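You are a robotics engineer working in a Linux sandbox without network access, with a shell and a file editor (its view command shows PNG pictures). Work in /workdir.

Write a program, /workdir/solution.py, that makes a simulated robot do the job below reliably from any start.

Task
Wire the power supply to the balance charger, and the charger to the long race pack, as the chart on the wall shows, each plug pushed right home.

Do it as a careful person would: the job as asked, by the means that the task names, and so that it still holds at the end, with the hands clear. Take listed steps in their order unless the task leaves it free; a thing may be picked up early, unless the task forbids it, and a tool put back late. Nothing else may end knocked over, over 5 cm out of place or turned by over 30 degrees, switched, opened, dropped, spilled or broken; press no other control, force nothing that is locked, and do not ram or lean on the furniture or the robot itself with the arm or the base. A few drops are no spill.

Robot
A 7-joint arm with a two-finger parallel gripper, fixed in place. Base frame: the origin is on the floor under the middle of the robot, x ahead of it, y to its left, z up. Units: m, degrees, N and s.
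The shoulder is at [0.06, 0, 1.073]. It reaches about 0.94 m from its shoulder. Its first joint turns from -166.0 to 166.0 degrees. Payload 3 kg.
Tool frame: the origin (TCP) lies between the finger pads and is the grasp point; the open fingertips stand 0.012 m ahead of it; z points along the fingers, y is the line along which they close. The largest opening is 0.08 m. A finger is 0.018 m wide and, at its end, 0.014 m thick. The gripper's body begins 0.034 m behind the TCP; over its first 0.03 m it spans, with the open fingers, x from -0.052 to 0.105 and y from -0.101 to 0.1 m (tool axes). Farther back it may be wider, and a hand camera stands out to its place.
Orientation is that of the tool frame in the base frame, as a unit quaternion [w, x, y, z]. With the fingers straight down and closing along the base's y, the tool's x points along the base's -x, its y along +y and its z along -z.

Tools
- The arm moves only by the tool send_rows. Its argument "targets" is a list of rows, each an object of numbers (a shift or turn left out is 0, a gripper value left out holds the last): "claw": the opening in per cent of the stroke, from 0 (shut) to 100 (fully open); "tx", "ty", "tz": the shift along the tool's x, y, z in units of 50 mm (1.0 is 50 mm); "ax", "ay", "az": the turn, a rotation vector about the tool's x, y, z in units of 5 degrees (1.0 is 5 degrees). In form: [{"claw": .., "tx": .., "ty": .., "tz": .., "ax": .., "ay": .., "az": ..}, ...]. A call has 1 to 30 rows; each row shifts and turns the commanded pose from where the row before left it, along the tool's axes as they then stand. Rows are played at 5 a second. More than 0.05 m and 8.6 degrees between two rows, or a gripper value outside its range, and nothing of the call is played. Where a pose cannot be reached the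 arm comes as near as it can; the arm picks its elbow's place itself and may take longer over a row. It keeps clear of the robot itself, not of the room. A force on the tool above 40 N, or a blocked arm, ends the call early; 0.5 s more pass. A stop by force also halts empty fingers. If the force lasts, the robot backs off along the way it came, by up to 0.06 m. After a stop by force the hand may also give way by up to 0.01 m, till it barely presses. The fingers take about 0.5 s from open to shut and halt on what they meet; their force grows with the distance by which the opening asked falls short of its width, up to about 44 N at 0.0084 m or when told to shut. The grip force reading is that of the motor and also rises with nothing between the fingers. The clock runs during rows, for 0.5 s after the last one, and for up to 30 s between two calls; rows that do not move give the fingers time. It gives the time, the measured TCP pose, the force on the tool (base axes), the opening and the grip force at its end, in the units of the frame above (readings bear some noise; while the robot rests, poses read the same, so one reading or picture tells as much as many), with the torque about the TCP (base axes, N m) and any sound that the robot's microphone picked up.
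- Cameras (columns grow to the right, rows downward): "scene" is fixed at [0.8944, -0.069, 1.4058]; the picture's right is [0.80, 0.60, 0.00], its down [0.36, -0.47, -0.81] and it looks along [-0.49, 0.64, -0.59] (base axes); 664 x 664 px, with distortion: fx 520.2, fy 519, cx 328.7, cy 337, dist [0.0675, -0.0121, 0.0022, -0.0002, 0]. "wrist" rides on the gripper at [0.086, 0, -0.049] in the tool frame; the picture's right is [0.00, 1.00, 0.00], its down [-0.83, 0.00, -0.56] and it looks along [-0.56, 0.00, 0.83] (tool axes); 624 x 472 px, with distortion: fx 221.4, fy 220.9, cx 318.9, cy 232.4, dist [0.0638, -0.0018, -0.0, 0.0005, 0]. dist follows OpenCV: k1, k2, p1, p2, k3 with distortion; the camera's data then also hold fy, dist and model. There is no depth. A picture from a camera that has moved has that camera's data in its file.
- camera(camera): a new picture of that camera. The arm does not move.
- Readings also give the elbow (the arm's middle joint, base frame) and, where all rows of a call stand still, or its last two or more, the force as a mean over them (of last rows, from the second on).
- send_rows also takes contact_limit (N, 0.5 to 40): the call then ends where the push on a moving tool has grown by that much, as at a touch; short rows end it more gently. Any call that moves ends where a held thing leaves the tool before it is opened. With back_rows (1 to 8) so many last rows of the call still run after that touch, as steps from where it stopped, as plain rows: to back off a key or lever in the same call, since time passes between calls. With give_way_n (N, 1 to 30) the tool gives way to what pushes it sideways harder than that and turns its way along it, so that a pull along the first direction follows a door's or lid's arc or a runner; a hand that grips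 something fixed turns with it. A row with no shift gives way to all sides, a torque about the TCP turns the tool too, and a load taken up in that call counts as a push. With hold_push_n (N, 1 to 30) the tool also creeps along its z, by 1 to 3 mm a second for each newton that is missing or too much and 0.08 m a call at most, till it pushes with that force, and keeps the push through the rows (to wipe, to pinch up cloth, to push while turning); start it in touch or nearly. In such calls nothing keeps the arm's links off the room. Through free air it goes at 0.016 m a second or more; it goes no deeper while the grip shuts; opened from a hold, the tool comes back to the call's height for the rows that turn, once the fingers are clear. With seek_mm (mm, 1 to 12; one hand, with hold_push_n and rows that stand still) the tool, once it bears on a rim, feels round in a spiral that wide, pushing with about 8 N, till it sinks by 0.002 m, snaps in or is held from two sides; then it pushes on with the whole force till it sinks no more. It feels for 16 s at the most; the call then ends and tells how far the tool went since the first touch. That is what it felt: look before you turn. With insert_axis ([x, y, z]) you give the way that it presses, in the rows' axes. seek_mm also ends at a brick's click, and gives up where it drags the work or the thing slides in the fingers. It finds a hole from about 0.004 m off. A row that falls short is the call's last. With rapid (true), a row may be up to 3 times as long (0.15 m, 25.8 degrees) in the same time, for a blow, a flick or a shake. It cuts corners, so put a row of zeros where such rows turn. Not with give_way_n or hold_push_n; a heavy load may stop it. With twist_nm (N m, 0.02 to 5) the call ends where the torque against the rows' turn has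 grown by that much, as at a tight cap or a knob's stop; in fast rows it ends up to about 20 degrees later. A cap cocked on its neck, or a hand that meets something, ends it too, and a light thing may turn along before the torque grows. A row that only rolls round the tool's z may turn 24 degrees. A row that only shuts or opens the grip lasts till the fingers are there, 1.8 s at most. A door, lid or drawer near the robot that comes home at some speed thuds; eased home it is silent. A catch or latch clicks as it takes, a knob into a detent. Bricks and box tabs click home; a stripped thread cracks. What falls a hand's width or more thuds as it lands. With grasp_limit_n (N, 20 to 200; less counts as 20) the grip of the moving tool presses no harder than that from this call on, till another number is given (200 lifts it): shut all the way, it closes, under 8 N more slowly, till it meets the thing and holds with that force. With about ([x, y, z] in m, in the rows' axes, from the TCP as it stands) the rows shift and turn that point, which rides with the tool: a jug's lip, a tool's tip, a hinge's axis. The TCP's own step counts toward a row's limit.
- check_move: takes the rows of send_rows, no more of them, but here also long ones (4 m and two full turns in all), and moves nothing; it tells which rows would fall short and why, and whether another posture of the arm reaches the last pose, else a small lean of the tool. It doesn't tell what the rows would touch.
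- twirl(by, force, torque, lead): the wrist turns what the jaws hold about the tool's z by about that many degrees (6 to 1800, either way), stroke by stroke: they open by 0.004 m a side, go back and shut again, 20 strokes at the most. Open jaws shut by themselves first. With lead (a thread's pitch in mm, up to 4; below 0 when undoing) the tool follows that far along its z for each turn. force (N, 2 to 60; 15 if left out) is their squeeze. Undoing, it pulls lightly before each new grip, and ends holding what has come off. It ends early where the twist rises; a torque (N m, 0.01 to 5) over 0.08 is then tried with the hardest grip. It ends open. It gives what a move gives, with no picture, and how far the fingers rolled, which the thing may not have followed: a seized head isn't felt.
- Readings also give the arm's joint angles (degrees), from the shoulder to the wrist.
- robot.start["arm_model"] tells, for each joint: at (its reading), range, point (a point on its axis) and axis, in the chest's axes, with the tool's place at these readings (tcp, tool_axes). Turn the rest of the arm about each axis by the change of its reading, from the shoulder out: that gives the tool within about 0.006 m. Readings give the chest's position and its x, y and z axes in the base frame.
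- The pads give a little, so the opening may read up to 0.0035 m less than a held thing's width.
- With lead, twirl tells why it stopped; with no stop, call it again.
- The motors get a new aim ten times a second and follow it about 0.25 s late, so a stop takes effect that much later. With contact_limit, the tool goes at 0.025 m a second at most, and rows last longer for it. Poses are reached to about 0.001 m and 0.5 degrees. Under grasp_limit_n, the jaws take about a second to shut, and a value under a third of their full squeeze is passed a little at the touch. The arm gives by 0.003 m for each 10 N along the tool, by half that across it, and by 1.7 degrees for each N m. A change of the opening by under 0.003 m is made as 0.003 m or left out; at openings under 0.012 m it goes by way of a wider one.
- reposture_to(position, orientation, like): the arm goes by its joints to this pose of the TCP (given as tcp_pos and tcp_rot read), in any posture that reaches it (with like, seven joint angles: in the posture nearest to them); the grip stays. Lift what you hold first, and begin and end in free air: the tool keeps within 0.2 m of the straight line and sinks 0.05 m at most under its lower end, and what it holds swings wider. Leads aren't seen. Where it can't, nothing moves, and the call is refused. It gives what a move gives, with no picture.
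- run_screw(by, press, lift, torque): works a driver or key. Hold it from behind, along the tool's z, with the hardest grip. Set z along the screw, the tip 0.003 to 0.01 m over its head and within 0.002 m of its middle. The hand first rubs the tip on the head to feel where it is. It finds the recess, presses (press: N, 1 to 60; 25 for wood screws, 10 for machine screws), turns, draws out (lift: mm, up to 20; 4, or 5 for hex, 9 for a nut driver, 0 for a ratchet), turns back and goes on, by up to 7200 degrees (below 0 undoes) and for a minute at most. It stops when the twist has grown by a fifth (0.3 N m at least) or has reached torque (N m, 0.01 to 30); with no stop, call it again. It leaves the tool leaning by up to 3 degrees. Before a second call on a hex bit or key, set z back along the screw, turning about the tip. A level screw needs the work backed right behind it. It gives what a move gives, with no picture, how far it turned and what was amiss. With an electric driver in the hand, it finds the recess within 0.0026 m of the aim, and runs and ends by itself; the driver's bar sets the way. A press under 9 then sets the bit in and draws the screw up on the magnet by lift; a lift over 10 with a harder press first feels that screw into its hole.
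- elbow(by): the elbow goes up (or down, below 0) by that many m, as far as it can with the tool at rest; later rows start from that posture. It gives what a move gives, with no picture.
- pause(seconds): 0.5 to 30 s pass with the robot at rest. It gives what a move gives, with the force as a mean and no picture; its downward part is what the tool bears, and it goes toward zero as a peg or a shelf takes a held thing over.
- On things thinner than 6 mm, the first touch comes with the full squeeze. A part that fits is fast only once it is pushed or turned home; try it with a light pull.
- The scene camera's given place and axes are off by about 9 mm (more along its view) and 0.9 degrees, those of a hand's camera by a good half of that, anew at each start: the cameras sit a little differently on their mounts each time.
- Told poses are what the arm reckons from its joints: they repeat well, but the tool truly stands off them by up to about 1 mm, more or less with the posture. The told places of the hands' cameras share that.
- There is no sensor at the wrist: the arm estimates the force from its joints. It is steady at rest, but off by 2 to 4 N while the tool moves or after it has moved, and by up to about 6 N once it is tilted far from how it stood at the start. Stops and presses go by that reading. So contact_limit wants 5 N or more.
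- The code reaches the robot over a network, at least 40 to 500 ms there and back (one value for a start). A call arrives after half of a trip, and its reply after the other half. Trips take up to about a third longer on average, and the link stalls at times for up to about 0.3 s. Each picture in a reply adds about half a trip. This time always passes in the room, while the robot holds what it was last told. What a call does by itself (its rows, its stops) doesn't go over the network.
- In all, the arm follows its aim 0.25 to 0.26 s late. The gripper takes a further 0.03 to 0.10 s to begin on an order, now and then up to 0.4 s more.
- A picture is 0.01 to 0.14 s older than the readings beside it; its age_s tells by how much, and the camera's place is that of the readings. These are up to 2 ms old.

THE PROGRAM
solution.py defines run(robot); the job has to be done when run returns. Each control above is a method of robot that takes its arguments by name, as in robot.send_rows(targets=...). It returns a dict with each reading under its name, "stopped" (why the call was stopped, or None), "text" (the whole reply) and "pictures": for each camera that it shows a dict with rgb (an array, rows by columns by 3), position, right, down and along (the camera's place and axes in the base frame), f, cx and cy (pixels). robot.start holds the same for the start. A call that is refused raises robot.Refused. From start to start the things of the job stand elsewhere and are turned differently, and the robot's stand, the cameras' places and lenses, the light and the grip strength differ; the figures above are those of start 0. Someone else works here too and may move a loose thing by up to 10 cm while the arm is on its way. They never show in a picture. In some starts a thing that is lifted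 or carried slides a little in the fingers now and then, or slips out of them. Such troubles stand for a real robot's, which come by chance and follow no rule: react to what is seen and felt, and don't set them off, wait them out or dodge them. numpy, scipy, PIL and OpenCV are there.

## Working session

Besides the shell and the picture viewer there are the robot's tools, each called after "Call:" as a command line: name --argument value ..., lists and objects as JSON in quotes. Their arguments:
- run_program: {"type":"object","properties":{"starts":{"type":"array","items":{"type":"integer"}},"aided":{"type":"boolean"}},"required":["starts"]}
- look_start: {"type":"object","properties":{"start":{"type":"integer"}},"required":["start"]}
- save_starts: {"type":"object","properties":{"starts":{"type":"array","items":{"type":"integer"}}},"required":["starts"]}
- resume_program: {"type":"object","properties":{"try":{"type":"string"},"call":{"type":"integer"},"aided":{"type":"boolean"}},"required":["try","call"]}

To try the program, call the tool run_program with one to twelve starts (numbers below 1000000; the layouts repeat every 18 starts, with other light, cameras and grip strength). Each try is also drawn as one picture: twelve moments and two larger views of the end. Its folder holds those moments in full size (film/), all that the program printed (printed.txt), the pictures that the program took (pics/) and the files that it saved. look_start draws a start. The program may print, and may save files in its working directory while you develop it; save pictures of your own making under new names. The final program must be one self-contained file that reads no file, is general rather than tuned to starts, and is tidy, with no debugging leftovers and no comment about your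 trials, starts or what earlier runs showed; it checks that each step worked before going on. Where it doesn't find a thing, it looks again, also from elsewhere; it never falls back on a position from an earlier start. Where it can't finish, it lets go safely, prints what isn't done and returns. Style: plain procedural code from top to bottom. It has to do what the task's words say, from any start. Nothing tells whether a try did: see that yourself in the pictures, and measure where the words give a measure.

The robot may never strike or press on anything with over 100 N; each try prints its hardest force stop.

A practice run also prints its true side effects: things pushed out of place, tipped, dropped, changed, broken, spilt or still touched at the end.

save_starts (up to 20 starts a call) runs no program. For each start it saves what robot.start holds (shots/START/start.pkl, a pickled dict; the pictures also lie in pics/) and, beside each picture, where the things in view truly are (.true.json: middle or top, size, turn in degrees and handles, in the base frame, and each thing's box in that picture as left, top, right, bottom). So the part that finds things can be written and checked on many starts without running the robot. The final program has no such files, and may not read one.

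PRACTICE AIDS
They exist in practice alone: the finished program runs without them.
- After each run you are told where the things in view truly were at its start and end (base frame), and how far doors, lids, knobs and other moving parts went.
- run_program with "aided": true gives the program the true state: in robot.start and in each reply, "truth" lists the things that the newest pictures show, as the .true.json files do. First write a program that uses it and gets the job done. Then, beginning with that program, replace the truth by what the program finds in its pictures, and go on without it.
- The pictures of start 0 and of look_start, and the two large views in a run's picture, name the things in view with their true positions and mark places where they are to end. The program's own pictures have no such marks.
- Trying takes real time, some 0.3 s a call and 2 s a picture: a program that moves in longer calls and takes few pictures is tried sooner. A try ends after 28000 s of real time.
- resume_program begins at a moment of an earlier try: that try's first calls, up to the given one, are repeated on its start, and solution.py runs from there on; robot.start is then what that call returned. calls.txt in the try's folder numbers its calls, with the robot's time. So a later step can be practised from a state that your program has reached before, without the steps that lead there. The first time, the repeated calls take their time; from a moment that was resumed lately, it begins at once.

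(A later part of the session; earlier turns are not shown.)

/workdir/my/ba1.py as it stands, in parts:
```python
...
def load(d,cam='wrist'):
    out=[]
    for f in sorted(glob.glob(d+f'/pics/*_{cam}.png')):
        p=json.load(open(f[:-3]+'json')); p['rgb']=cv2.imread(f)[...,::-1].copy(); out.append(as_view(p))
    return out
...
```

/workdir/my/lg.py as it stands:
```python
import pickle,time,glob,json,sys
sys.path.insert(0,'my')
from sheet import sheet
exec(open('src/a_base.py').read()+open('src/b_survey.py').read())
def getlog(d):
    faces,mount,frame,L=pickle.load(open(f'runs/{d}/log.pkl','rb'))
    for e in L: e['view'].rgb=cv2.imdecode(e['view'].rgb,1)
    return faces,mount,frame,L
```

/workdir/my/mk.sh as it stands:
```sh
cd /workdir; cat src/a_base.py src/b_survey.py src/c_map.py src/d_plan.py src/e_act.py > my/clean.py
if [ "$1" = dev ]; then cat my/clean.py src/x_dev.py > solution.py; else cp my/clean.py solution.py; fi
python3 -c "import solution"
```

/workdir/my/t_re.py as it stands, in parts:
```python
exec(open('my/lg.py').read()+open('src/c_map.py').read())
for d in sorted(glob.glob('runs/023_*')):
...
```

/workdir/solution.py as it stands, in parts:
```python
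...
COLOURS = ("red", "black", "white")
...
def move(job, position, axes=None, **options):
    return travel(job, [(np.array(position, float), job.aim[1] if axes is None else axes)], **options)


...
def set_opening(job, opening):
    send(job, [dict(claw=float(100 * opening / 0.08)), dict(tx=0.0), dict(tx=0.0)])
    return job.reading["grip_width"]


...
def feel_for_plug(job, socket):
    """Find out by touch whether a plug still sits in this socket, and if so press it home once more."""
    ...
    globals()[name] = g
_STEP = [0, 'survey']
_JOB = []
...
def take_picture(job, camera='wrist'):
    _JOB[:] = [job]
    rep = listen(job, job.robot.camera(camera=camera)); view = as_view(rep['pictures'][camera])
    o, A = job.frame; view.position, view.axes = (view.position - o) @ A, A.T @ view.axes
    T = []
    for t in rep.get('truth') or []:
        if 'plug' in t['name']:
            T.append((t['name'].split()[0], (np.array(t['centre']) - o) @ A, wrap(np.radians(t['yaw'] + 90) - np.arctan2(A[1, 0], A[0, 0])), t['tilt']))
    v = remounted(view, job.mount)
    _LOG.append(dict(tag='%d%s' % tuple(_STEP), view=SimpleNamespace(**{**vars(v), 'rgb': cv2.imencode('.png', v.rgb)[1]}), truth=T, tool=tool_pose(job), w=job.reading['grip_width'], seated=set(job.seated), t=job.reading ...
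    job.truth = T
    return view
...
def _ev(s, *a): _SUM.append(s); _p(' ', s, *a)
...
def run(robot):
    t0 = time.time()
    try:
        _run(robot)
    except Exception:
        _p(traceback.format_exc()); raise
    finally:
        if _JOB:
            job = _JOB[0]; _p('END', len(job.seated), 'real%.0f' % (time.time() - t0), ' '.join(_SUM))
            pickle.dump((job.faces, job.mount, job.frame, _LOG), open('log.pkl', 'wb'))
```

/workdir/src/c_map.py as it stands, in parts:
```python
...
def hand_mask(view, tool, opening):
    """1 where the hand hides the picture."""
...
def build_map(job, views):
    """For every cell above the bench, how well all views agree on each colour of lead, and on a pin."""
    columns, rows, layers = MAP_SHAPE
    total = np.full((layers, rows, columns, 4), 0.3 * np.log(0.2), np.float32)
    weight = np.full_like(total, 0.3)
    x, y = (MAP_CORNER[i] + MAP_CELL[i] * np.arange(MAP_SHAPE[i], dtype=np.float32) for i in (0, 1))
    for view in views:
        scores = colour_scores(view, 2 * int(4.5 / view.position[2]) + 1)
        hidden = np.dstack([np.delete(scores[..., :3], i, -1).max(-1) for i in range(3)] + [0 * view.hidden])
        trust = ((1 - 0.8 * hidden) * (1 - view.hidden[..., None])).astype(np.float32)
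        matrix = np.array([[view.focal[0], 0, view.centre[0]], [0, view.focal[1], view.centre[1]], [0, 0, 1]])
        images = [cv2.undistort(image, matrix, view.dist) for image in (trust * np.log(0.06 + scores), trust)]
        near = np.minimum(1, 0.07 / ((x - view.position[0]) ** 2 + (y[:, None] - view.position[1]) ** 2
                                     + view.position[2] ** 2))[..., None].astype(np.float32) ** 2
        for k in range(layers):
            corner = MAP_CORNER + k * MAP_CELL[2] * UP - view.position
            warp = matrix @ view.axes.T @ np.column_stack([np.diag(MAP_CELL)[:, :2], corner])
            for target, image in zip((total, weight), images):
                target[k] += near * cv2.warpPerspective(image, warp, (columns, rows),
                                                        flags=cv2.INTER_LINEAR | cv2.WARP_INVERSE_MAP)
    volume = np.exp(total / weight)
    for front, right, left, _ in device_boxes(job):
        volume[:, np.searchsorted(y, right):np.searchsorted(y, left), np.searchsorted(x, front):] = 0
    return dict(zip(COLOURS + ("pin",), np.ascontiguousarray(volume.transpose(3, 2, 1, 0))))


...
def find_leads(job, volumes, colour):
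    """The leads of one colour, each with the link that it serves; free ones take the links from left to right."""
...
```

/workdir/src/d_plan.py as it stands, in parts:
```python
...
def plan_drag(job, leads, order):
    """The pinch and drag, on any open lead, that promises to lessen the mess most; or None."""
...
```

Call:
run_program --starts '[36,38,39,41,45,48,50,51,40,49,47,43]' --aided true

```text
start 36: the program ran to its end; ended at 1067 s after 492 calls; force stops 0; side effects: none; picture: runs/026_start36/film.png
truly, at the start (base frame, m): red charging lead middle [0.129, 0.648, 0.753]; red lead plug middle [0.158, 0.759, 0.755], turned -37.0 degrees; red lead plug middle [0.226, 0.708, 0.755], turned -37.0 degrees; black charging lead middle [0.187, 0.458, 0.751]; black lead plug middle [0.261, 0.544, 0.755], turned -62.0 degrees; black lead plug middle [0.3, 0.47, 0.755], turned -62.0 degrees; red charging lead middle [0.358, 0.414, 0.753]; red lead plug middle [0.347, 0.528, 0.755], turned -16.0 degrees; red lead plug middle [0.428, 0.505, 0.755], turned -16.0 degrees; white charging lead middle [0.505, 0.354, 0.753]; white lead plug middle [0.554, 0.453, 0.755], turned -48.0 degrees; white lead plug middle [0.61, 0.391, 0.755], turned -48.0 degrees; black charging lead middle [0.438, 0.273, 0.753]; black lead plug middle [0.528, 0.343, 0.756], turned -74.0 degrees; black lead plug middle [0.552, 0.262, 0.755], turned -74.0 degrees
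truly, at the end (base frame, m): red charging lead middle [0.252, 0.647, 0.772]; red lead plug middle [0.268, 0.77, 0.792], turned -45.0 degrees; red lead plug middle [0.376, 0.661, 0.792], turned -45.0 degrees; black charging lead middle [0.279, 0.619, 0.772]; black lead plug middle [0.296, 0.741, 0.792], turned -45.0 degrees; black lead plug middle [0.403, 0.635, 0.792], turned -45.0 degrees; red charging lead middle [0.452, 0.454, 0.773]; red lead plug middle [0.451, 0.587, 0.792], turned -45.0 degrees; red lead plug middle [0.586, 0.451, 0.792], turned -45.0 degrees; white charging lead middle [0.492, 0.408, 0.771]; white lead plug middle [0.502, 0.531, 0.792], turned -45.0 degrees; white lead plug middle [0.615, 0.418, 0.792], turned -46.0 degrees; black charging lead middle [0.505, 0.416, 0.781]; black lead plug middle [0.478, 0.56, 0.792], turned -45.0 degrees; black lead plug middle [0.649, 0.388, 0.792], turned -45.0 degrees
All five leads are plugged in as the chart shows.

start 38: the program ran to its end; ended at 1325 s after 573 calls; force stops 0; side effects: none; picture: runs/026_start38/film.png
truly, at the start (base frame, m): red charging lead middle [0.023, 0.589, 0.752]; red lead plug middle [0.116, 0.655, 0.755], turned -76.0 degrees; red lead plug middle [0.136, 0.573, 0.755], turned -76.0 degrees; black charging lead middle [0.162, 0.523, 0.753]; black lead plug middle [0.262, 0.578, 0.755], turned -83.0 degrees; black lead plug middle [0.272, 0.495, 0.755], turned -83.0 degrees; red charging lead middle [0.293, 0.501, 0.756]; red lead plug middle [0.318, 0.617, 0.755], turned -64.0 degrees; red lead plug middle [0.355, 0.541, 0.755], turned -64.0 degrees; white charging lead middle [0.352, 0.307, 0.753]; white lead plug middle [0.447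, 0.363, 0.755], turned -82.0 degrees; white lead plug middle [0.459, 0.28, 0.755], turned -82.0 degrees; black charging lead middle [0.517, 0.209, 0.753]; black lead plug middle [0.612, 0.273, 0.755], turned -77.0 degrees; black lead plug middle [0.63, 0.191, 0.755], turned -77.0 degrees
truly, at the end (base frame, m): red charging lead middle [0.251, 0.576, 0.772]; red lead plug middle [0.268, 0.699, 0.792], turned -45.0 degrees; red lead plug middle [0.376, 0.591, 0.792], turned -45.0 degrees; black charging lead middle [0.279, 0.548, 0.773]; black lead plug middle [0.296, 0.671, 0.792], turned -45.0 degrees; black lead plug middle [0.403, 0.564, 0.792], turned -45.0 degrees; red charging lead middle [0.47, 0.376, 0.776]; white charging lead middle [0.492, 0.337, 0.771]; black charging lead middle [0.505, 0.345, 0.781]
All five leads are plugged in as the chart shows.

start 39: the program ran to its end; ended at 1065 s after 492 calls; force stops 3, the hardest at 40 N; side effects: none; picture: runs/026_start39/film.png
truly, at the start (base frame, m): red charging lead middle [0.092, 0.575, 0.752]; red lead plug middle [0.127, 0.688, 0.755], turned -33.0 degrees; red lead plug middle [0.179, 0.637, 0.755], turned -32.0 degrees; black charging lead middle [0.21, 0.56, 0.753]; black lead plug middle [0.294, 0.637, 0.755], turned -69.0 degrees; black lead plug middle [0.324, 0.558, 0.755], turned -69.0 degrees; red charging lead middle [0.347, 0.413, 0.753]; red lead plug middle [0.36, 0.525, 0.755], turned -26.0 degrees; red lead plug middle [0.435, 0.487, 0.756], turned -30.0 degrees; white charging lead middle [0.45, 0.396, 0.753]; white lead plug middle [0.545, 0.452, 0.755], turned -81.0 degrees; white lead plug middle [0.558, 0.369, 0.755], turned -81.0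 degrees; black charging lead middle [0.511, 0.182, 0.752]; black lead plug middle [0.534, 0.293, 0.755], turned -34.0 degrees; black lead plug middle [0.604, 0.247, 0.755], turned -33.0 degrees
truly, at the end (base frame, m): red charging lead middle [0.287, 0.61, 0.773]; red lead plug middle [0.303, 0.734, 0.792], turned -45.0 degrees; red lead plug middle [0.411, 0.626, 0.792], turned -45.0 degrees; black charging lead middle [0.315, 0.583, 0.772]; black lead plug middle [0.331, 0.706, 0.792], turned -45.0 degrees; black lead plug middle [0.438, 0.599, 0.792], turned -45.0 degrees; red charging lead middle [0.487, 0.418, 0.773]; red lead plug middle [0.486, 0.551, 0.792], turned -45.0 degrees; red lead plug middle [0.621, 0.416, 0.792], turned -45.0 degrees; white charging lead middle [0.526, 0.373, 0.771]; white lead plug middle [0.538, 0.495, 0.792], turned -45.0 degrees; white lead plug middle [0.65, 0.382, 0.792], turned -46.0 degrees; black charging lead middle [0.54, 0.38, 0.781]; black lead plug middle [0.513, 0.524, 0.792], turned -45.0 degrees; black lead plug middle [0.685, 0.353, 0.792], turned -45.0 degrees
All five leads are plugged in as the chart shows.

start 41: the program ran to its end; ended at 1029 s after 488 calls; force stops 0; side effects: none; picture: runs/026_start41/film.png
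truly, at the start (base frame, m): red charging lead middle [0.047, 0.565, 0.752]; red lead plug middle [0.102, 0.665, 0.755], turned -51.0 degrees; red lead plug middle [0.155, 0.6, 0.755], turned -51.0 degrees; black charging lead middle [0.156, 0.478, 0.752]; black lead plug middle [0.236, 0.559, 0.755], turned -66.0 degrees; black lead plug middle [0.27, 0.482, 0.755], turned -66.0 degrees; red charging lead middle [0.307, 0.386, 0.753]; red lead plug middle [0.38, 0.474, 0.755], turned -62.0 degrees; red lead plug middle [0.42, 0.4, 0.755], turned -62.0 degrees; white charging lead middle [0.425, 0.278, 0.755]; white lead plug middle [0.483, 0.361, 0.755], turned -48.0 degrees; white lead plug middle [0.539, 0.298, 0.755], turned -48.0 degrees; black charging lead middle [0.415, 0.169, 0.752]; black lead plug middle [0.41, 0.283, 0.755], turned -19.0 degrees; black lead plug middle [0.49, 0.255, 0.755], turned -19.0 degrees
truly, at the end (base frame, m): red charging lead middle [0.251, 0.575, 0.773]; red lead plug middle [0.268, 0.699, 0.792], turned -45.0 degrees; red lead plug middle [0.376, 0.591, 0.792], turned -45.0 degrees; black charging lead middle [0.28, 0.548, 0.771]; black lead plug middle [0.296, 0.671, 0.792], turned -45.0 degrees; black lead plug middle [0.403, 0.564, 0.792], turned -45.0 degrees; red charging lead middle [0.452, 0.383, 0.771]; red lead plug middle [0.451, 0.516, 0.792], turned -45.0 degrees; red lead plug middle [0.586, 0.381, 0.792], turned -45.0 degrees; white charging lead middle [0.486, 0.347, 0.772]; white lead plug middle [0.502, 0.459, 0.792], turned -44.0 degrees; white lead plug middle [0.615, 0.347, 0.792], turned -45.0 degrees; black charging lead middle [0.509, 0.344, 0.78]; black lead plug middle [0.477, 0.489, 0.792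], turned -45.0 degrees; black lead plug middle [0.649, 0.317, 0.792], turned -45.0 degrees
All five leads are plugged in as the chart shows.

start 45: the program ran to its end; ended at 1249 s after 546 calls; force stops 1, the hardest at 40 N; side effects: none; picture: runs/026_start45/film.png
truly, at the start (base frame, m): red charging lead middle [0.112, 0.545, 0.753]; red lead plug middle [0.142, 0.655, 0.755], turned -37.0 degrees; red lead plug middle [0.209, 0.604, 0.755], turned -37.0 degrees; black charging lead middle [0.241, 0.451, 0.753]; black lead plug middle [0.255, 0.564, 0.755], turned -29.0 degrees; black lead plug middle [0.329, 0.524, 0.755], turned -29.0 degrees; red charging lead middle [0.441, 0.3, 0.753]; red lead plug middle [0.479, 0.406, 0.755], turned -39.0 degrees; red lead plug middle [0.544, 0.353, 0.755], turned -39.0 degrees; white charging lead middle [0.465, 0.29, 0.753]; white lead plug middle [0.515, 0.389, 0.755], turned -49.0 degrees; white lead plug middle [0.57, 0.326, 0.755], turned -49.0 degrees; black charging lead middle [0.402, 0.182, 0.752]; black lead plug middle [0.485, 0.261, 0.755], turned -68.0 degrees; black lead plug middle [0.516, 0.182, 0.755], turned -68.0 degrees
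truly, at the end (base frame, m): red charging lead middle [0.288, 0.539, 0.773]; red lead plug middle [0.303, 0.664, 0.792], turned -45.0 degrees; red lead plug middle [0.411, 0.555, 0.792], turned -45.0 degrees; black charging lead middle [0.315, 0.512, 0.771]; black lead plug middle [0.331, 0.635, 0.792], turned -45.0 degrees; black lead plug middle [0.438, 0.528, 0.792], turned -45.0 degrees; red charging lead middle [0.486, 0.35, 0.771]; red lead plug middle [0.486, 0.48, 0.792], turned -45.0 degrees; red lead plug middle [0.621, 0.345, 0.792], turned -45.0 degrees; white charging lead middle [0.526, 0.302, 0.773]; white lead plug middle [0.538, 0.424, 0.792], turned -45.0 degrees; white lead plug middle [0.651, 0.311, 0.792], turned -45.0 degrees; black charging lead middle [0.541, 0.31, 0.778]; black lead plug middle [0.513, 0.454, 0.792], turned -45.0 degrees
All five leads are plugged in as the chart shows.

start 48: the program ran to its end; ended at 933 s after 465 calls; force stops 0; side effects: none; picture: runs/026_start48/film.png
truly, at the start (base frame, m): red charging lead middle [-0.008, 0.654, 0.753]; red lead plug middle [0.074, 0.732, 0.755], turned -68.0 degrees; red lead plug middle [0.106, 0.654, 0.755], turned -68.0 degrees; black charging lead middle [0.21, 0.534, 0.753]; black lead plug middle [0.216, 0.647, 0.755], turned -25.0 degrees; black lead plug middle [0.292, 0.612, 0.755], turned -25.0 degrees; red charging lead middle [0.275, 0.414, 0.753]; red lead plug middle [0.312, 0.522, 0.755], turned -41.0 degrees; red lead plug middle [0.376, 0.467, 0.755], turned -41.0 degrees; white charging lead middle [0.413, 0.289, 0.752]; white lead plug middle [0.431, 0.39, 0.755], turned -23.0 degrees; white lead plug middle [0.508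, 0.357, 0.755], turned -23.0 degrees; black charging lead middle [0.434, 0.192, 0.752]; black lead plug middle [0.48, 0.296, 0.755], turned -45.0 degrees; black lead plug middle [0.539, 0.237, 0.755], turned -45.0 degrees
truly, at the end (base frame, m): red charging lead middle [0.216, 0.611, 0.773]; red lead plug middle [0.232, 0.734, 0.792], turned -45.0 degrees; red lead plug middle [0.34, 0.626, 0.792], turned -45.0 degrees; black charging lead middle [0.245, 0.582, 0.772]; black lead plug middle [0.261, 0.706, 0.792], turned -45.0 degrees; black lead plug middle [0.367, 0.599, 0.792], turned -45.0 degrees; red charging lead middle [0.416, 0.418, 0.774]; red lead plug middle [0.415, 0.551, 0.792], turned -45.0 degrees; red lead plug middle [0.55, 0.416, 0.792], turned -45.0 degrees; white charging lead middle [0.45, 0.38, 0.772]; white lead plug middle [0.467, 0.495, 0.792], turned -45.0 degrees; white lead plug middle [0.58, 0.382, 0.792], turned -45.0 degrees; black charging lead middle [0.47, 0.38, 0.781]; black lead plug middle [0.442, 0.524, 0.792], turned -45.0 degrees; black lead plug middle [0.614, 0.353, 0.792], turned -45.0 degrees
All five leads are plugged in as the chart shows.

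start 50: the program ran to its end; ended at 891 s after 438 calls; force stops 0; side effects: none; picture: runs/026_start50/film.png
truly, at the start (base frame, m): red charging lead middle [0.026, 0.557, 0.752]; red lead plug middle [0.027, 0.671, 0.755], turned -23.0 degrees; red lead plug middle [0.105, 0.639, 0.755], turned -23.0 degrees; black charging lead middle [0.14, 0.598, 0.752]; black lead plug middle [0.177, 0.709, 0.755], turned -44.0 degrees; black lead plug middle [0.238, 0.65, 0.755], turned -44.0 degrees; red charging lead middle [0.28, 0.475, 0.753]; red lead plug middle [0.282, 0.589, 0.755], turned -23.0 degrees; red lead plug middle [0.36, 0.556, 0.755], turned -23.0 degrees; white charging lead middle [0.427, 0.34, 0.753]; white lead plug middle [0.455, 0.446, 0.755], turned -40.0 degrees; white lead plug middle [0.519, 0.392, 0.755], turned -40.0 degrees; black charging lead middle [0.277, 0.328, 0.752]; black lead plug middle [0.377, 0.382, 0.755], turned -84.0 degrees; black lead plug middle [0.386, 0.298, 0.755], turned -84.0 degrees
truly, at the end (base frame, m): red charging lead middle [0.181, 0.646, 0.773]; red lead plug middle [0.197, 0.77, 0.792], turned -45.0 degrees; red lead plug middle [0.305, 0.662, 0.792], turned -45.0 degrees; black charging lead middle [0.212, 0.615, 0.772]; black lead plug middle [0.225, 0.741, 0.792], turned -45.0 degrees; black lead plug middle [0.332, 0.635, 0.792], turned -45.0 degrees; red charging lead middle [0.382, 0.454, 0.771]; red lead plug middle [0.38, 0.587, 0.792], turned -45.0 degrees; red lead plug middle [0.515, 0.452, 0.792], turned -45.0 degrees; white charging lead middle [0.426, 0.406, 0.771]; white lead plug middle [0.432, 0.53, 0.792], turned -45.0 degrees; white lead plug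 middle [0.545, 0.417, 0.792], turned -45.0 degrees; black charging lead middle [0.434, 0.416, 0.779]; black lead plug middle [0.407, 0.56, 0.792], turned -45.0 degrees; black lead plug middle [0.579, 0.388, 0.792], turned -45.0 degrees
All five leads are plugged in as the chart shows.

start 51: the program ran to its end; ended at 1104 s after 520 calls; force stops 0; side effects: none; picture: runs/026_start51/film.png
truly, at the start (base frame, m): red charging lead middle [-0.09, 0.624, 0.752]; red lead plug middle [-0.008, 0.703, 0.755], turned -68.0 degrees; red lead plug middle [0.024, 0.625, 0.755], turned -68.0 degrees; black charging lead middle [0.096, 0.611, 0.753]; black lead plug middle [0.191, 0.673, 0.755], turned -79.0 degrees; black lead plug middle [0.208, 0.59, 0.755], turned -79.0 degrees; red charging lead middle [0.243, 0.439, 0.753]; red lead plug middle [0.276, 0.548, 0.755], turned -39.0 degrees; red lead plug middle [0.342, 0.496, 0.755], turned -39.0 degrees; white charging lead middle [0.348, 0.309, 0.753]; white lead plug middle [0.375, 0.417, 0.755], turned -36.0 degrees; white lead plug middle [0.442, 0.367, 0.755], turned -36.0 degrees; black charging lead middle [0.303, 0.216, 0.752]; black lead plug middle [0.347, 0.32, 0.756], turned -45.0 degrees; black lead plug middle [0.408, 0.262, 0.755], turned -45.0 degrees
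truly, at the end (base frame, m): red charging lead middle [0.145, 0.611, 0.773]; red lead plug middle [0.161, 0.734, 0.792], turned -45.0 degrees; red lead plug middle [0.27, 0.626, 0.792], turned -45.0 degrees; black charging lead middle [0.173, 0.583, 0.772]; black lead plug middle [0.19, 0.706, 0.792], turned -45.0 degrees; black lead plug middle [0.297, 0.599, 0.792], turned -45.0 degrees; red charging lead middle [0.346, 0.418, 0.774]; red lead plug middle [0.345, 0.551, 0.792], turned -45.0 degrees; red lead plug middle [0.48, 0.416, 0.792], turned -45.0 degrees; white charging lead middle [0.386, 0.372, 0.771]; white lead plug middle [0.396, 0.495, 0.792], turned -45.0 degrees; white lead plug middle [0.509, 0.382, 0.792], turned -45.0 degrees; black charging lead middle [0.4, 0.38, 0.781]; black lead plug middle [0.372, 0.524, 0.792], turned -45.0 degrees; black lead plug middle [0.543, 0.352, 0.792], turned -45.0 degrees
All five leads are plugged in as the chart shows.

start 40: the program did not end by itself; ended at 859 s after 397 calls; force stops 0; side effects: none; picture: runs/026_start40/film.png
truly, at the start (base frame, m): red charging lead middle [0.416, 0.511, 0.753]; red lead plug middle [0.516, 0.566, 0.755], turned -83.0 degrees; red lead plug middle [0.526, 0.482, 0.755], turned -83.0 degrees; black charging lead middle [0.438, 0.408, 0.753]; black lead plug middle [0.55, 0.388, 0.755], turned -122.0 degrees; black lead plug middle [0.506, 0.316, 0.755], turned -122.0 degrees; red charging lead middle [0.388, 0.17, 0.753]; red lead plug middle [0.484, 0.232, 0.755], turned -79.0 degrees; red lead plug middle [0.5, 0.149, 0.755], turned -79.0 degrees; white charging lead middle [0.379, 0.066, 0.753]; white lead plug middle [0.474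, 0.112, 0.755], turned -90.0 degrees; white lead plug middle [0.489, 0.028, 0.755], turned -87.0 degrees; black charging lead middle [0.37, 0.044, 0.753]; black lead plug middle [0.483, 0.062, 0.755], turned -102.0 degrees; black lead plug middle [0.463, -0.02, 0.755], turned -103.0 degrees; teal club t-shirt middle [0.463, -0.393, 0.798], its own corners (two of the hem, then the upper outer ends) [[0.471, -0.487, 0.757], [0.444, -0.383, 0.756], [0.592, -0.473, 0.766], [0.403, -0.462, 0.755]], the middle of its top edge [0.495, -0.282, 0.758], 12% lying open
truly, at the end (base frame, m): red charging lead middle [0.484, 0.378, 0.773]; red lead plug middle [0.583, 0.455, 0.792], turned -90.0 degrees; red lead plug middle [0.583, 0.302, 0.792], turned -90.0 degrees; black charging lead middle [0.485, 0.341, 0.771]; black lead plug middle [0.583, 0.415, 0.792], turned -90.0 degrees; black lead plug middle [0.583, 0.264, 0.792], turned -90.0 degrees; red charging lead middle [0.37, 0.178, 0.753]; red lead plug middle [0.484, 0.232, 0.755], turned -79.0 degrees; red lead plug middle [0.462, 0.162, 0.755], turned -70.0 degrees

start 49: the program ran to its end; ended at 1280 s after 546 calls; force stops 0; side effects: none; picture: runs/026_start49/film.png
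truly, at the start (base frame, m): red charging lead middle [-0.032, 0.522, 0.751]; red lead plug middle [0.026, 0.62, 0.755], turned -52.0 degrees; red lead plug middle [0.077, 0.554, 0.755], turned -52.0 degrees; black charging lead middle [0.135, 0.51, 0.753]; black lead plug middle [0.181, 0.609, 0.755], turned -46.0 degrees; black lead plug middle [0.239, 0.562, 0.755], turned -45.0 degrees; red charging lead middle [0.156, 0.504, 0.753]; red lead plug middle [0.223, 0.6, 0.755], turned -57.0 degrees; red lead plug middle [0.264, 0.526, 0.755], turned -52.0 degrees; white charging lead middle [0.29, 0.352, 0.753]; white lead plug middle [0.302, 0.462, 0.755], turned -29.0 degrees; white lead plug middle [0.376, 0.422, 0.755], turned -29.0 degrees; black charging lead middle [0.299, 0.259, 0.753]; black lead plug middle [0.39, 0.328, 0.755], turned -73.0 degrees; black lead plug middle [0.411, 0.247, 0.755], turned -75.0 degrees
truly, at the end (base frame, m): red charging lead middle [0.181, 0.575, 0.773]; red lead plug middle [0.197, 0.699, 0.792], turned -45.0 degrees; red lead plug middle [0.305, 0.591, 0.792], turned -45.0 degrees; black charging lead middle [0.21, 0.546, 0.772]; black lead plug middle [0.225, 0.671, 0.792], turned -45.0 degrees; black lead plug middle [0.332, 0.564, 0.792], turned -45.0 degrees; red charging lead middle [0.381, 0.382, 0.775]; red lead plug middle [0.38, 0.516, 0.792], turned -45.0 degrees; red lead plug middle [0.515, 0.381, 0.792], turned -45.0 degrees; white charging lead middle [0.421, 0.336, 0.771]; white lead plug middle [0.432, 0.46, 0.792], turned -45.0 degrees; white lead plug middle [0.545, 0.347, 0.792], turned -45.0 degrees; black charging lead middle [0.436, 0.346, 0.775]; black lead plug middle [0.407, 0.489,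 0.792], turned -45.0 degrees; black lead plug middle [0.579, 0.317, 0.792], turned -45.0 degrees
All five leads are plugged in as the chart shows.

start 47: the program ran to its end; ended at 1032 s after 465 calls; force stops 0; side effects: none; picture: runs/026_start47/film.png
truly, at the start (base frame, m): red charging lead middle [0.123, 0.632, 0.753]; red lead plug middle [0.14, 0.745, 0.755], turned -30.0 degrees; red lead plug middle [0.213, 0.702, 0.755], turned -30.0 degrees; black charging lead middle [0.213, 0.552, 0.753]; black lead plug middle [0.246, 0.661, 0.755], turned -39.0 degrees; black lead plug middle [0.312, 0.608, 0.755], turned -39.0 degrees; red charging lead middle [0.286, 0.427, 0.753]; red lead plug middle [0.341, 0.528, 0.755], turned -49.0 degrees; red lead plug middle [0.394, 0.462, 0.755], turned -52.0 degrees; white charging lead middle [0.307, 0.339, 0.754]; white lead plug middle [0.393, 0.4, 0.755], turned -78.0 degrees; white lead plug middle [0.421, 0.325, 0.755], turned -76.0 degrees; black charging lead middle [0.557, 0.217, 0.753]; black lead plug middle [0.614, 0.315, 0.755], turned -52.0 degrees; black lead plug middle [0.666, 0.249, 0.755], turned -52.0 degrees
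truly, at the end (base frame, m): red charging lead middle [0.215, 0.612, 0.774]; red lead plug middle [0.232, 0.734, 0.792], turned -45.0 degrees; red lead plug middle [0.34, 0.626, 0.792], turned -45.0 degrees; black charging lead middle [0.245, 0.582, 0.771]; black lead plug middle [0.261, 0.706, 0.792], turned -44.0 degrees; black lead plug middle [0.367, 0.599, 0.792], turned -45.0 degrees; red charging lead middle [0.417, 0.42, 0.772]; red lead plug middle [0.55, 0.416, 0.792], turned -45.0 degrees; white lead plug middle [0.467, 0.495, 0.792], turned -44.0 degrees; white lead plug middle [0.58, 0.382, 0.792], turned -46.0 degrees; black lead plug middle [0.614, 0.352, 0.792], turned -45.0 degrees
All five leads are plugged in as the chart shows.

start 43: the program ran to its end; ended at 1463 s after 573 calls; force stops 1, the hardest at 40 N; side effects: none; picture: runs/026_start43/film.png
truly, at the start (base frame, m): red charging lead middle [0.126, 0.64, 0.753]; red lead plug middle [0.151, 0.752, 0.755], turned -34.0 degrees; red lead plug middle [0.22, 0.704, 0.755], turned -34.0 degrees; black charging lead middle [0.219, 0.514, 0.753]; black lead plug middle [0.274, 0.614, 0.755], turned -50.0 degrees; black lead plug middle [0.327, 0.549, 0.755], turned -50.0 degrees; red charging lead middle [0.357, 0.381, 0.753]; red lead plug middle [0.388, 0.491, 0.755], turned -37.0 degrees; red lead plug middle [0.455, 0.44, 0.755], turned -37.0 degrees; white charging lead middle [0.549, 0.295, 0.753]; white lead plug middle [0.561, 0.399, 0.755], turned -30.0 degrees; white lead plug middle [0.634, 0.357, 0.755], turned -30.0 degrees; black charging lead middle [0.398, 0.26, 0.752]; black lead plug middle [0.481, 0.338, 0.755], turned -69.0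 degrees; black lead plug middle [0.512, 0.259, 0.755], turned -69.0 degrees
truly, at the end (base frame, m): red charging lead middle [0.286, 0.611, 0.774]; red lead plug middle [0.303, 0.734, 0.792], turned -45.0 degrees; red lead plug middle [0.411, 0.626, 0.792], turned -45.0 degrees; black charging lead middle [0.315, 0.583, 0.771]; black lead plug middle [0.331, 0.706, 0.792], turned -45.0 degrees; black lead plug middle [0.438, 0.599, 0.792], turned -45.0 degrees; red charging lead middle [0.488, 0.418, 0.771]; red lead plug middle [0.486, 0.551, 0.792], turned -45.0 degrees; red lead plug middle [0.621, 0.416, 0.792], turned -45.0 degrees; white charging lead middle [0.529, 0.375, 0.773]; white lead plug middle [0.538, 0.495, 0.792], turned -45.0 degrees; white lead plug middle [0.65, 0.382, 0.792], turned -46.0 degrees; black charging lead middle [0.54, 0.381, 0.78]; black lead plug middle [0.513, 0.524, 0.792], turned -45.0 degrees; black lead plug middle [0.685, 0.353, 0.792], turned -45.0 degrees
All five leads are plugged in as the chart shows.
```

```bash
cd /workdir; for d in runs/026_*; do echo -n "${d##*_} "; tail -1 $d/dev.txt | cut -c1-250; done; cat runs/026_start40/printed.txt; tail -25 runs/026_start40/dev.txt | cut -c1-180; tail -5 runs/026_start40/calls.txt; ls -la runs/026_start40 | head -20; dmesg 2>/dev/null | tail -5; df -h /workdir; du -sh runs; free -m
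```

```text
start36 END 10 real1912 R0 R0 db4 db1 B1 db1 B1 dw3 R2 R2 W3 W3 B4 B4
start38 END 10 real2469 db1 dr2 dr2 db1 R0 R0 B1 db1 db1 dr2 B1 W3 W3 R2 R2 B4 B4
start39 END 10 real1933 dr2 B1 B1 R0 R0 dw3 db4 W3 dw3 W3 R2 R2 B4 B4
start40   W3 ('charger', 'BAL')
start41 END 10 real1817 B1 B1 R0 R0 dw3 R2 R2 db4 W3 W3 B4 - - - - - - - - LAY B4x B4
start43 END 10 real2182 B1 B1 R0 R0 dw3 R2 R2 db4 W3 W3 db4 db4 db4 db4 B4 db4 B4
start45 END 10 real2052 B1 B1 R0 R0 dr2 dw3 dw3 dw3 R2 R2 B4 dw3 dw3 B4 W3 W3
start47 END 10 real1824 B1 B1 R0 dr0 R0 W3 W3 R2 dr2 db4 R2 B4 B4
start48 END 10 real1806 db1 db4 dr2 B1 B1 R0 R0 W3 W3 R2 R2 B4 B4
start49 END 10 real2133 dr2 dr2 B1 db1 dr2 B1 R0 R0 dw3 B4 B4 dw3 W3 W3 R2 R2
start50 END 10 real1707 dr2 B1 B1 R0 R0 dw3 R2 R2 W3 W3 B4 B4
start51 END 10 real2031 db1 dr2 B1 B1 R0 R0 db4 W3 W3 R2 db4 dr2 R2 B4 UNTWIST B4
  dw3 at -125,-191,14,4 to -165,-191,14 room13.7 gain0.3
MAP 8 t576 real46 r0:8 r2:5 b1:12<0 b4:5 w3:9<4 min0.60 
  order b4 w3 r2 ready True ['-100,-241,6,348,0 room13 leaves17 skew-0', '-120,-323,6,347,0 room18 leaves13 skew-0']
  take True dz0.1 t603 p-118,-237,15 tilt7.5 w10.7 F1,2,-0 j45,-0 
  inhand 0.0 8.0 w10.7 true pitch1 d11,-0,-8
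    press True t622 p-18,-144,51 tilt6.4 w10.7 F-1,1,-2 j32,19 row 3: it sank and bears again, or
  B4 ('charger', 'OUT -')
MAP 9 t648 real47 r0:8 r2:5<4 b1:11<0 b4:9 w3:9<4 min0.60 
  order b4 w3 r2 ready True ['-119,-326,6,321,0 room24 leaves50 skew0']
  take True dz-0.0 t673 p-133,-315,14 tilt6.2 w11.0 F0,1,-0 j36,-2 
  inhand 0.0 8.5 w11.0 true pitch-2 d10,-0,-9
    press True t693 p-15,-387,52 tilt2.6 w9.5 F-1,0,-2 j24,22 row 3: it sank and bears again, or
  B4 ('pack', '-')
MAP 10 t719 real65 r0:8 r2:5 b1:11<0 b4:11 w3:9 min0.60 
  order w3 r2 ready True ['-146,-267,6,0,0 room17 leaves10 skew0', '-147,-191,6,0,0 room6 leaves-5 skew0']
  take True dz0.2 t745 p-163,-268,15 tilt7.9 w10.7 F1,1,-0 j16,-10 
  inhand 0.0 9.0 w10.7 true pitch0 d7,-0,-8
    press True t764 p-17,-342,51 tilt6.7 w10.7 F-3,2,1 j20,14 row 3: it sank and bears again, or
  W3 ('pack', 'BAL')
MAP 11 t789 real59 r0:8 r2:5 b1:11<0 b4:10<3 w3:9 min0.60 
  order w3 r2 ready True ['-144,-174,6,62,0 room9 leaves50 skew0']
  take True dz-0.7 t814 p-153,-189,14 tilt3.8 w10.7 F0,1,1 j50,1 
  inhand 0.0 8.0 w10.7 true pitch0 d8,0,-8
    press True t832 p-18,-182,51 tilt6.4 w10.7 F-1,3,-2 j28,17 row 3: it sank and bears again, or
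  W3 ('charger', 'BAL')
393 854.2 s camera
394 856.2 s send_rows
395 856.5 s camera
396 858.4 s send_rows
397 858.6 s camera
total 1240
drwxr-xr-x  4 agent agent    4096 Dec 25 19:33 .
drwxr-xr-x 64 agent agent    4096 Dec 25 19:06 ..
-rw-r--r--  1 agent agent    8132 Jan  1  1970 calls.txt
-rw-r--r--  1 agent agent    4014 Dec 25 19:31 dev.txt
drwxr-xr-x  2 agent agent    4096 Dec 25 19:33 film
-rw-r--r--  1 agent agent 1155367 Jan  1  1970 film.png
drwxr-xr-x  2 agent agent   12288 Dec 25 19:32 pics
-rw-r--r--  1 agent agent       0 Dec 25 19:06 printed.txt
-rw-r--r--  1 agent agent   71939 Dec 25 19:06 solution.py
Filesystem      Size  Used Avail Use% Mounted on
/dev/vda        252G  6.2G   75G   8% /
4.6G	runs
               total        used        free      shared  buff/cache   available
Mem:            3984         335        3416          13         463        3649
Swap:              0           0           0
```

```bash
cd /workdir; for s in 36 38 39 41 43 45 47 48 49 50 51 40; do echo "== $s"; grep -n "stop\|passe\|heard\|LOST\|MOVED" runs/026_start$s/dev.txt | cut -c1-130; done; grep -B4 -A9 -m1 "press False" runs/026_start41/dev.txt | cut -c1-150;  for d in runs/026_*; do grep -h inhand $d/dev.txt | awk -v s=${d##*_} '{t=substr($6,6)+0; if (t>3||t<-2||$2>3) printf "%s[%s %s %s|%s %s] ",s,$2,$3,$4,t,substr($7,2)}'; done; python3 my/seq.py "026_start43:11-18 026_start38:1-12 026_start45:5-14" "y0=0.28,y1=-0.52,S=370"
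```

```text
== 36
== 38
== 39
10:    press True t197 p-9,113,51 tilt4.2 w11.0 F-1,0,-0 j-0,46 row 3: the force on the tool passe
22:    press True t353 p-10,-0,51 tilt3.6 w11.0 F0,-0,1 j-8,40 row 3: the force on the tool passe
58:    press True t824 p-11,-297,51 tilt4.5 w11.0 F-1,-1,-1 j10,36 row 3: the force on the tool passe
== 41
== 43
78:    press True t1273 p-14,-387,50 tilt3.6 w11.1 F-3,-1,-1 j-7,40 row 3: the force on the tool passe
== 45
28:    stop t433 p-148,-158,14 tilt7.9 w11.9 F1,0,1 j12,5 row 5: the force on the tool passe
== 47
== 48
== 49
61:    stop t949 p-311,-133,86 tilt7.9 w12.4 F2,-0,-2 j-42,5 SHORT
== 50
== 51
== 40
MAP 12 t837 real94 r0:8 r2:9<3 b1:11<0 b4:15 w3:11 min0.57 
  order b4 ready True ['-36,-437,6,329,0 room1 leaves50 skew30']
  take True dz-0.4 t866 p-56,-424,14 tilt8.1 w10.1 F-0,-1,4 j-35,25 
  inhand 0.0 2.0 w10.1 true pitch-8 d16,1,-6
    press False t892 p-34,-144,51 tilt7.3 w10.1 F-3,-1,-1 j-38,28 row 3: it sank and bears again, or
    press False t893 p-34,-144,51 tilt5.0 w9.9 F-26,-3,5 j-36,31 
    press False t895 p-33,-144,51 tilt2.7 w9.9 F-28,-1,3 j-35,35 
    press False t896 p-33,-144,52 tilt0.4 w9.9 F-27,-2,1 j-33,38 
    press False t911 p-33,-145,50 tilt2.9 w9.9 F-2,-0,-3 j-34,34 row 3: it sank and bears again, or
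    press False t913 p-33,-144,50 tilt0.3 w9.9 F-28,-3,5 j-33,38 
    press False t915 p-32,-144,50 tilt-1.9 w9.9 F-27,-1,2 j-31,41 
    press False t916 p-31,-144,51 tilt-3.8 w9.9 F-29,-0,3 j-30,44 
  LAY -183,-164,14
  B4x ('charger', 'OUT -')
start41[0.0 2.0 w10.1|-8 16,1,-6] start50[6.0 9.5 w11.0|3 14,1,-7] 
```

View /workdir/my/z.png

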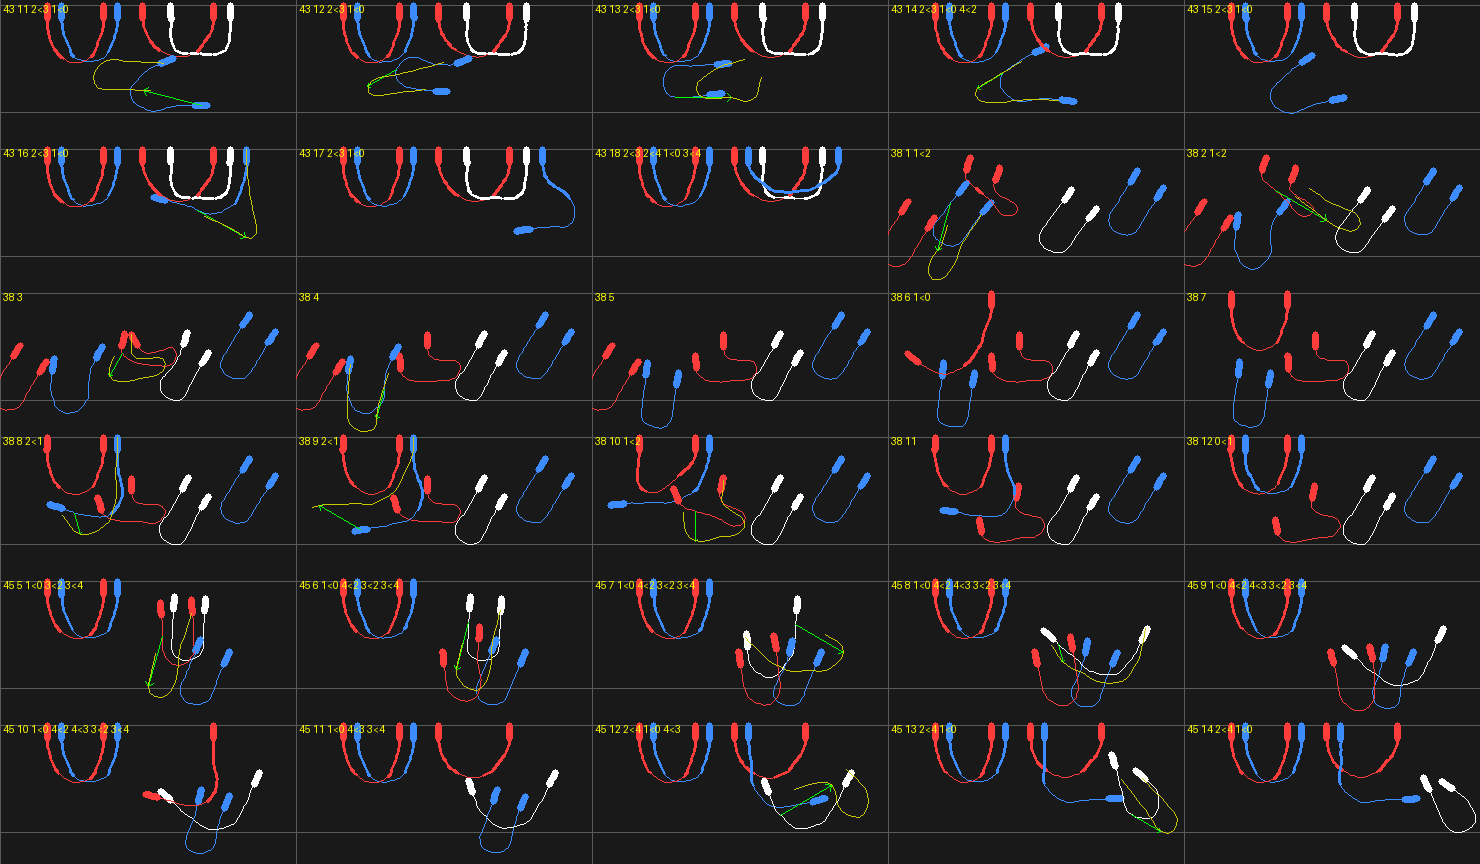

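```bash
cd /workdir; cat > my/t_mv.py <<'E'
exec(open('my/lg.py').read()+open('src/c_map.py').read())
import os
for d in sorted(sum((glob.glob('runs/%s_*'%r) for r in sys.argv[1:]),[])):
    if not os.path.exists(d+'/log.pkl'): continue
    L=pickle.load(open(d+'/log.pkl','rb'))[3]; out=[]
    for a,b in zip(L,L[1:]):
        if a['tag'].endswith('act'): continue
        mv=[]
        for t in b['truth']:
            ds=[np.linalg.norm(t[1]-u[1]) for u in a['truth'] if u[0]==t[0]]
            gone=[u for u in a['truth'] if u[0]==t[0] and min(np.linalg.norm(u[1]-v[1]) for v in b['truth'] if v[0]==t[0])>0.01 and np.linalg.norm(u[1]-t[1])<0.11]
            if ds and min(ds)>0.01 and gone and not any(min(np.linalg.norm(t[1]-u[1]) for u in e['truth'] or [(0,np.ones(3))])<0.004 for e in L[max(0,L.index(b)-12):L.index(b)] ) : mv.append((t[0],(t[1][:2]*1000).round().tolist(),(gone[0][1][:2]*1000).round().tolist()))
        if mv: out.append((b['tag'],round(b['t']),mv))
    print(d,out[:4])
E
sed -i 's/L.index(b)/ib/g; s/for a,b in zip(L,L\[1:\]):/for ib,(a,b) in enumerate(zip(L,L[1:]),1):/' my/t_mv.py; python3 my/t_mv.py 023 026 | cut -c1-330; grep -B3 -A2 "passe" runs/026_start45/dev.txt | cut -c1-160
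```

```text
runs/023_start19 []
runs/023_start22 []
runs/023_start24 []
runs/023_start26 []
runs/023_start28 []
runs/023_start31 []
runs/023_start34 []
runs/023_start35 []
runs/026_start36 []
runs/026_start38 []
runs/026_start39 []
runs/026_start41 []
runs/026_start43 []
runs/026_start45 []
runs/026_start47 []
runs/026_start48 []
runs/026_start49 []
runs/026_start50 []
runs/026_start51 []
  R0 ('supply', '+')
MAP 5 t398 real95 r0:8 r2:5 b1:12<0 b4:15 w3:11<4<2 min0.55 
  order r2 w3 b4 ready False ['-49,-236,6,5,0 room5 leaves5 skew0', '-57,-153,6,6,0 room5 leaves4 skew0']
    stop t433 p-148,-158,14 tilt7.9 w11.9 F1,0,1 j12,5 row 5: the force on the tool passe
  take True dz0.3 t435 p-148,-158,14 tilt7.9 w2.3 F0,1,1 j12,5 
  dr2 at -148,-158,14,-1 to -284,-122,14 room2.8 gain1.5
```

```bash
cd /workdir; python3 - <<'E'
def sub(f,a,b):
    s=open(f).read(); assert s.count(a)==1,(f,a,s.count(a)); open(f,'w').write(s.replace(a,b))
A,B,C,D,E,X=('src/%s.py'%n for n in ('a_base','b_survey','c_map','d_plan','e_act','x_dev'))
sub(C,'volume = np.exp(total / weight)','volume = np.exp(np.divide(total, weight, out=total), out=total)')
sub(C,'np.ascontiguousarray(volume.transpose(3, 2, 1, 0))','volume.transpose(3, 2, 1, 0)')
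sub(X,"'rgb': cv2.imencode('.png', v.rgb)[1]}","'rgb': _store(v.rgb)}")
sub(X,"_STEP = [0,","""_B = []
def _store(rgb):
    import tempfile
    if not _B: _B.append(tempfile.TemporaryFile())
    b = cv2.imencode('.png', rgb)[1].tobytes(); at = _B[0].tell(); _B[0].write(b); return at, len(b)
def _load():
    for e in _LOG:
        at, n = e['view'].rgb; _B[0].seek(at); e['view'].rgb = np.frombuffer(_B[0].read(n), np.uint8)
_STEP = [0,""")
sub(X,"            pickle.dump((job","            _load(); pickle.dump((job")
E
cat > my/t_mem.py <<'E'
exec(open('my/lg.py').read()+open('src/c_map.py').read()+open('src/d_plan.py').read())
import resource
faces,mount,frame,L=pickle.load(open('runs/026_start45/log.pkl','rb')); i=[n for n,e in enumerate(L) if e['tag']=='5map']; L=[L[n] for n in i]
rss=lambda:resource.getrusage(0).ru_maxrss//1024
for e in L: e['view'].rgb=cv2.imdecode(e['view'].rgb,1); e['view'].hidden=hand_mask(e['view'],e['tool'],e['w'])
job=SimpleNamespace(faces=faces,frame=frame,seated=L[-1]['seated'],visited=[]); print(rss()); t=time.process_time()
V=build_map(job,[e['view'] for e in L]); print(rss(),time.process_time()-t)
leads=[l for c in COLOURS for l in find_leads(job,V,c)]; print(rss(),time.process_time()-t,[round(l.cost) for l in leads])
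for l in leads: l.under=set(); l.hooked=set()
o=work_order(job,leads); print(rss(),time.process_time()-t); plan_drag(job,leads,o); print(rss(),time.process_time()-t)
E
python3 my/t_mem.py
cat > src/y_fault.py <<'E'

# ---- fault injection (development only)
_N = dict(carry=0, seat=0)
_tr = travel
def travel(job, poses, *a, **k):
    if len(poses) == 3 and abs(poses[2][0][0] + 0.06) < 1e-9:
        _N['carry'] += 1
        if _N['carry'] in (2, 8):
            _tr(job, poses[:2] + [((poses[1][0] + poses[2][0]) / 2, poses[2][1])] if _N['carry'] == 2 else poses, *a, **k)
            set_opening(job, 0.02); set_opening(job, 0); _ev('FAULTDROP')
    return _tr(job, poses, *a, **k)
_ls = leave_socket
def leave_socket(job):
    _N['seat'] += 1
    if _N['seat'] in (4, 8):
        move(job, job.aim[0] - (0.016 if _N['seat'] == 4 else 0.03, 0, 0), step=0.003); _ev('FAULTPULL')
    _ls(job)
_wo = work_order
def work_order(job, leads):
    r = _wo(job, leads)
    if not r:
        for s in (('supply', '-'), ('charger', 'OUT -'), ('pack', 'BAL')): feel_for_plug(job, s)
    return r
E
sh my/mk.sh dev; cat src/y_fault.py >> solution.py; python3 -c "import solution"
```

```text
168
312 6.7757582329999995
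312 13.062230611 [8, 5, 12, 15, 11]
312 13.269881306
312 16.036238966000003
```

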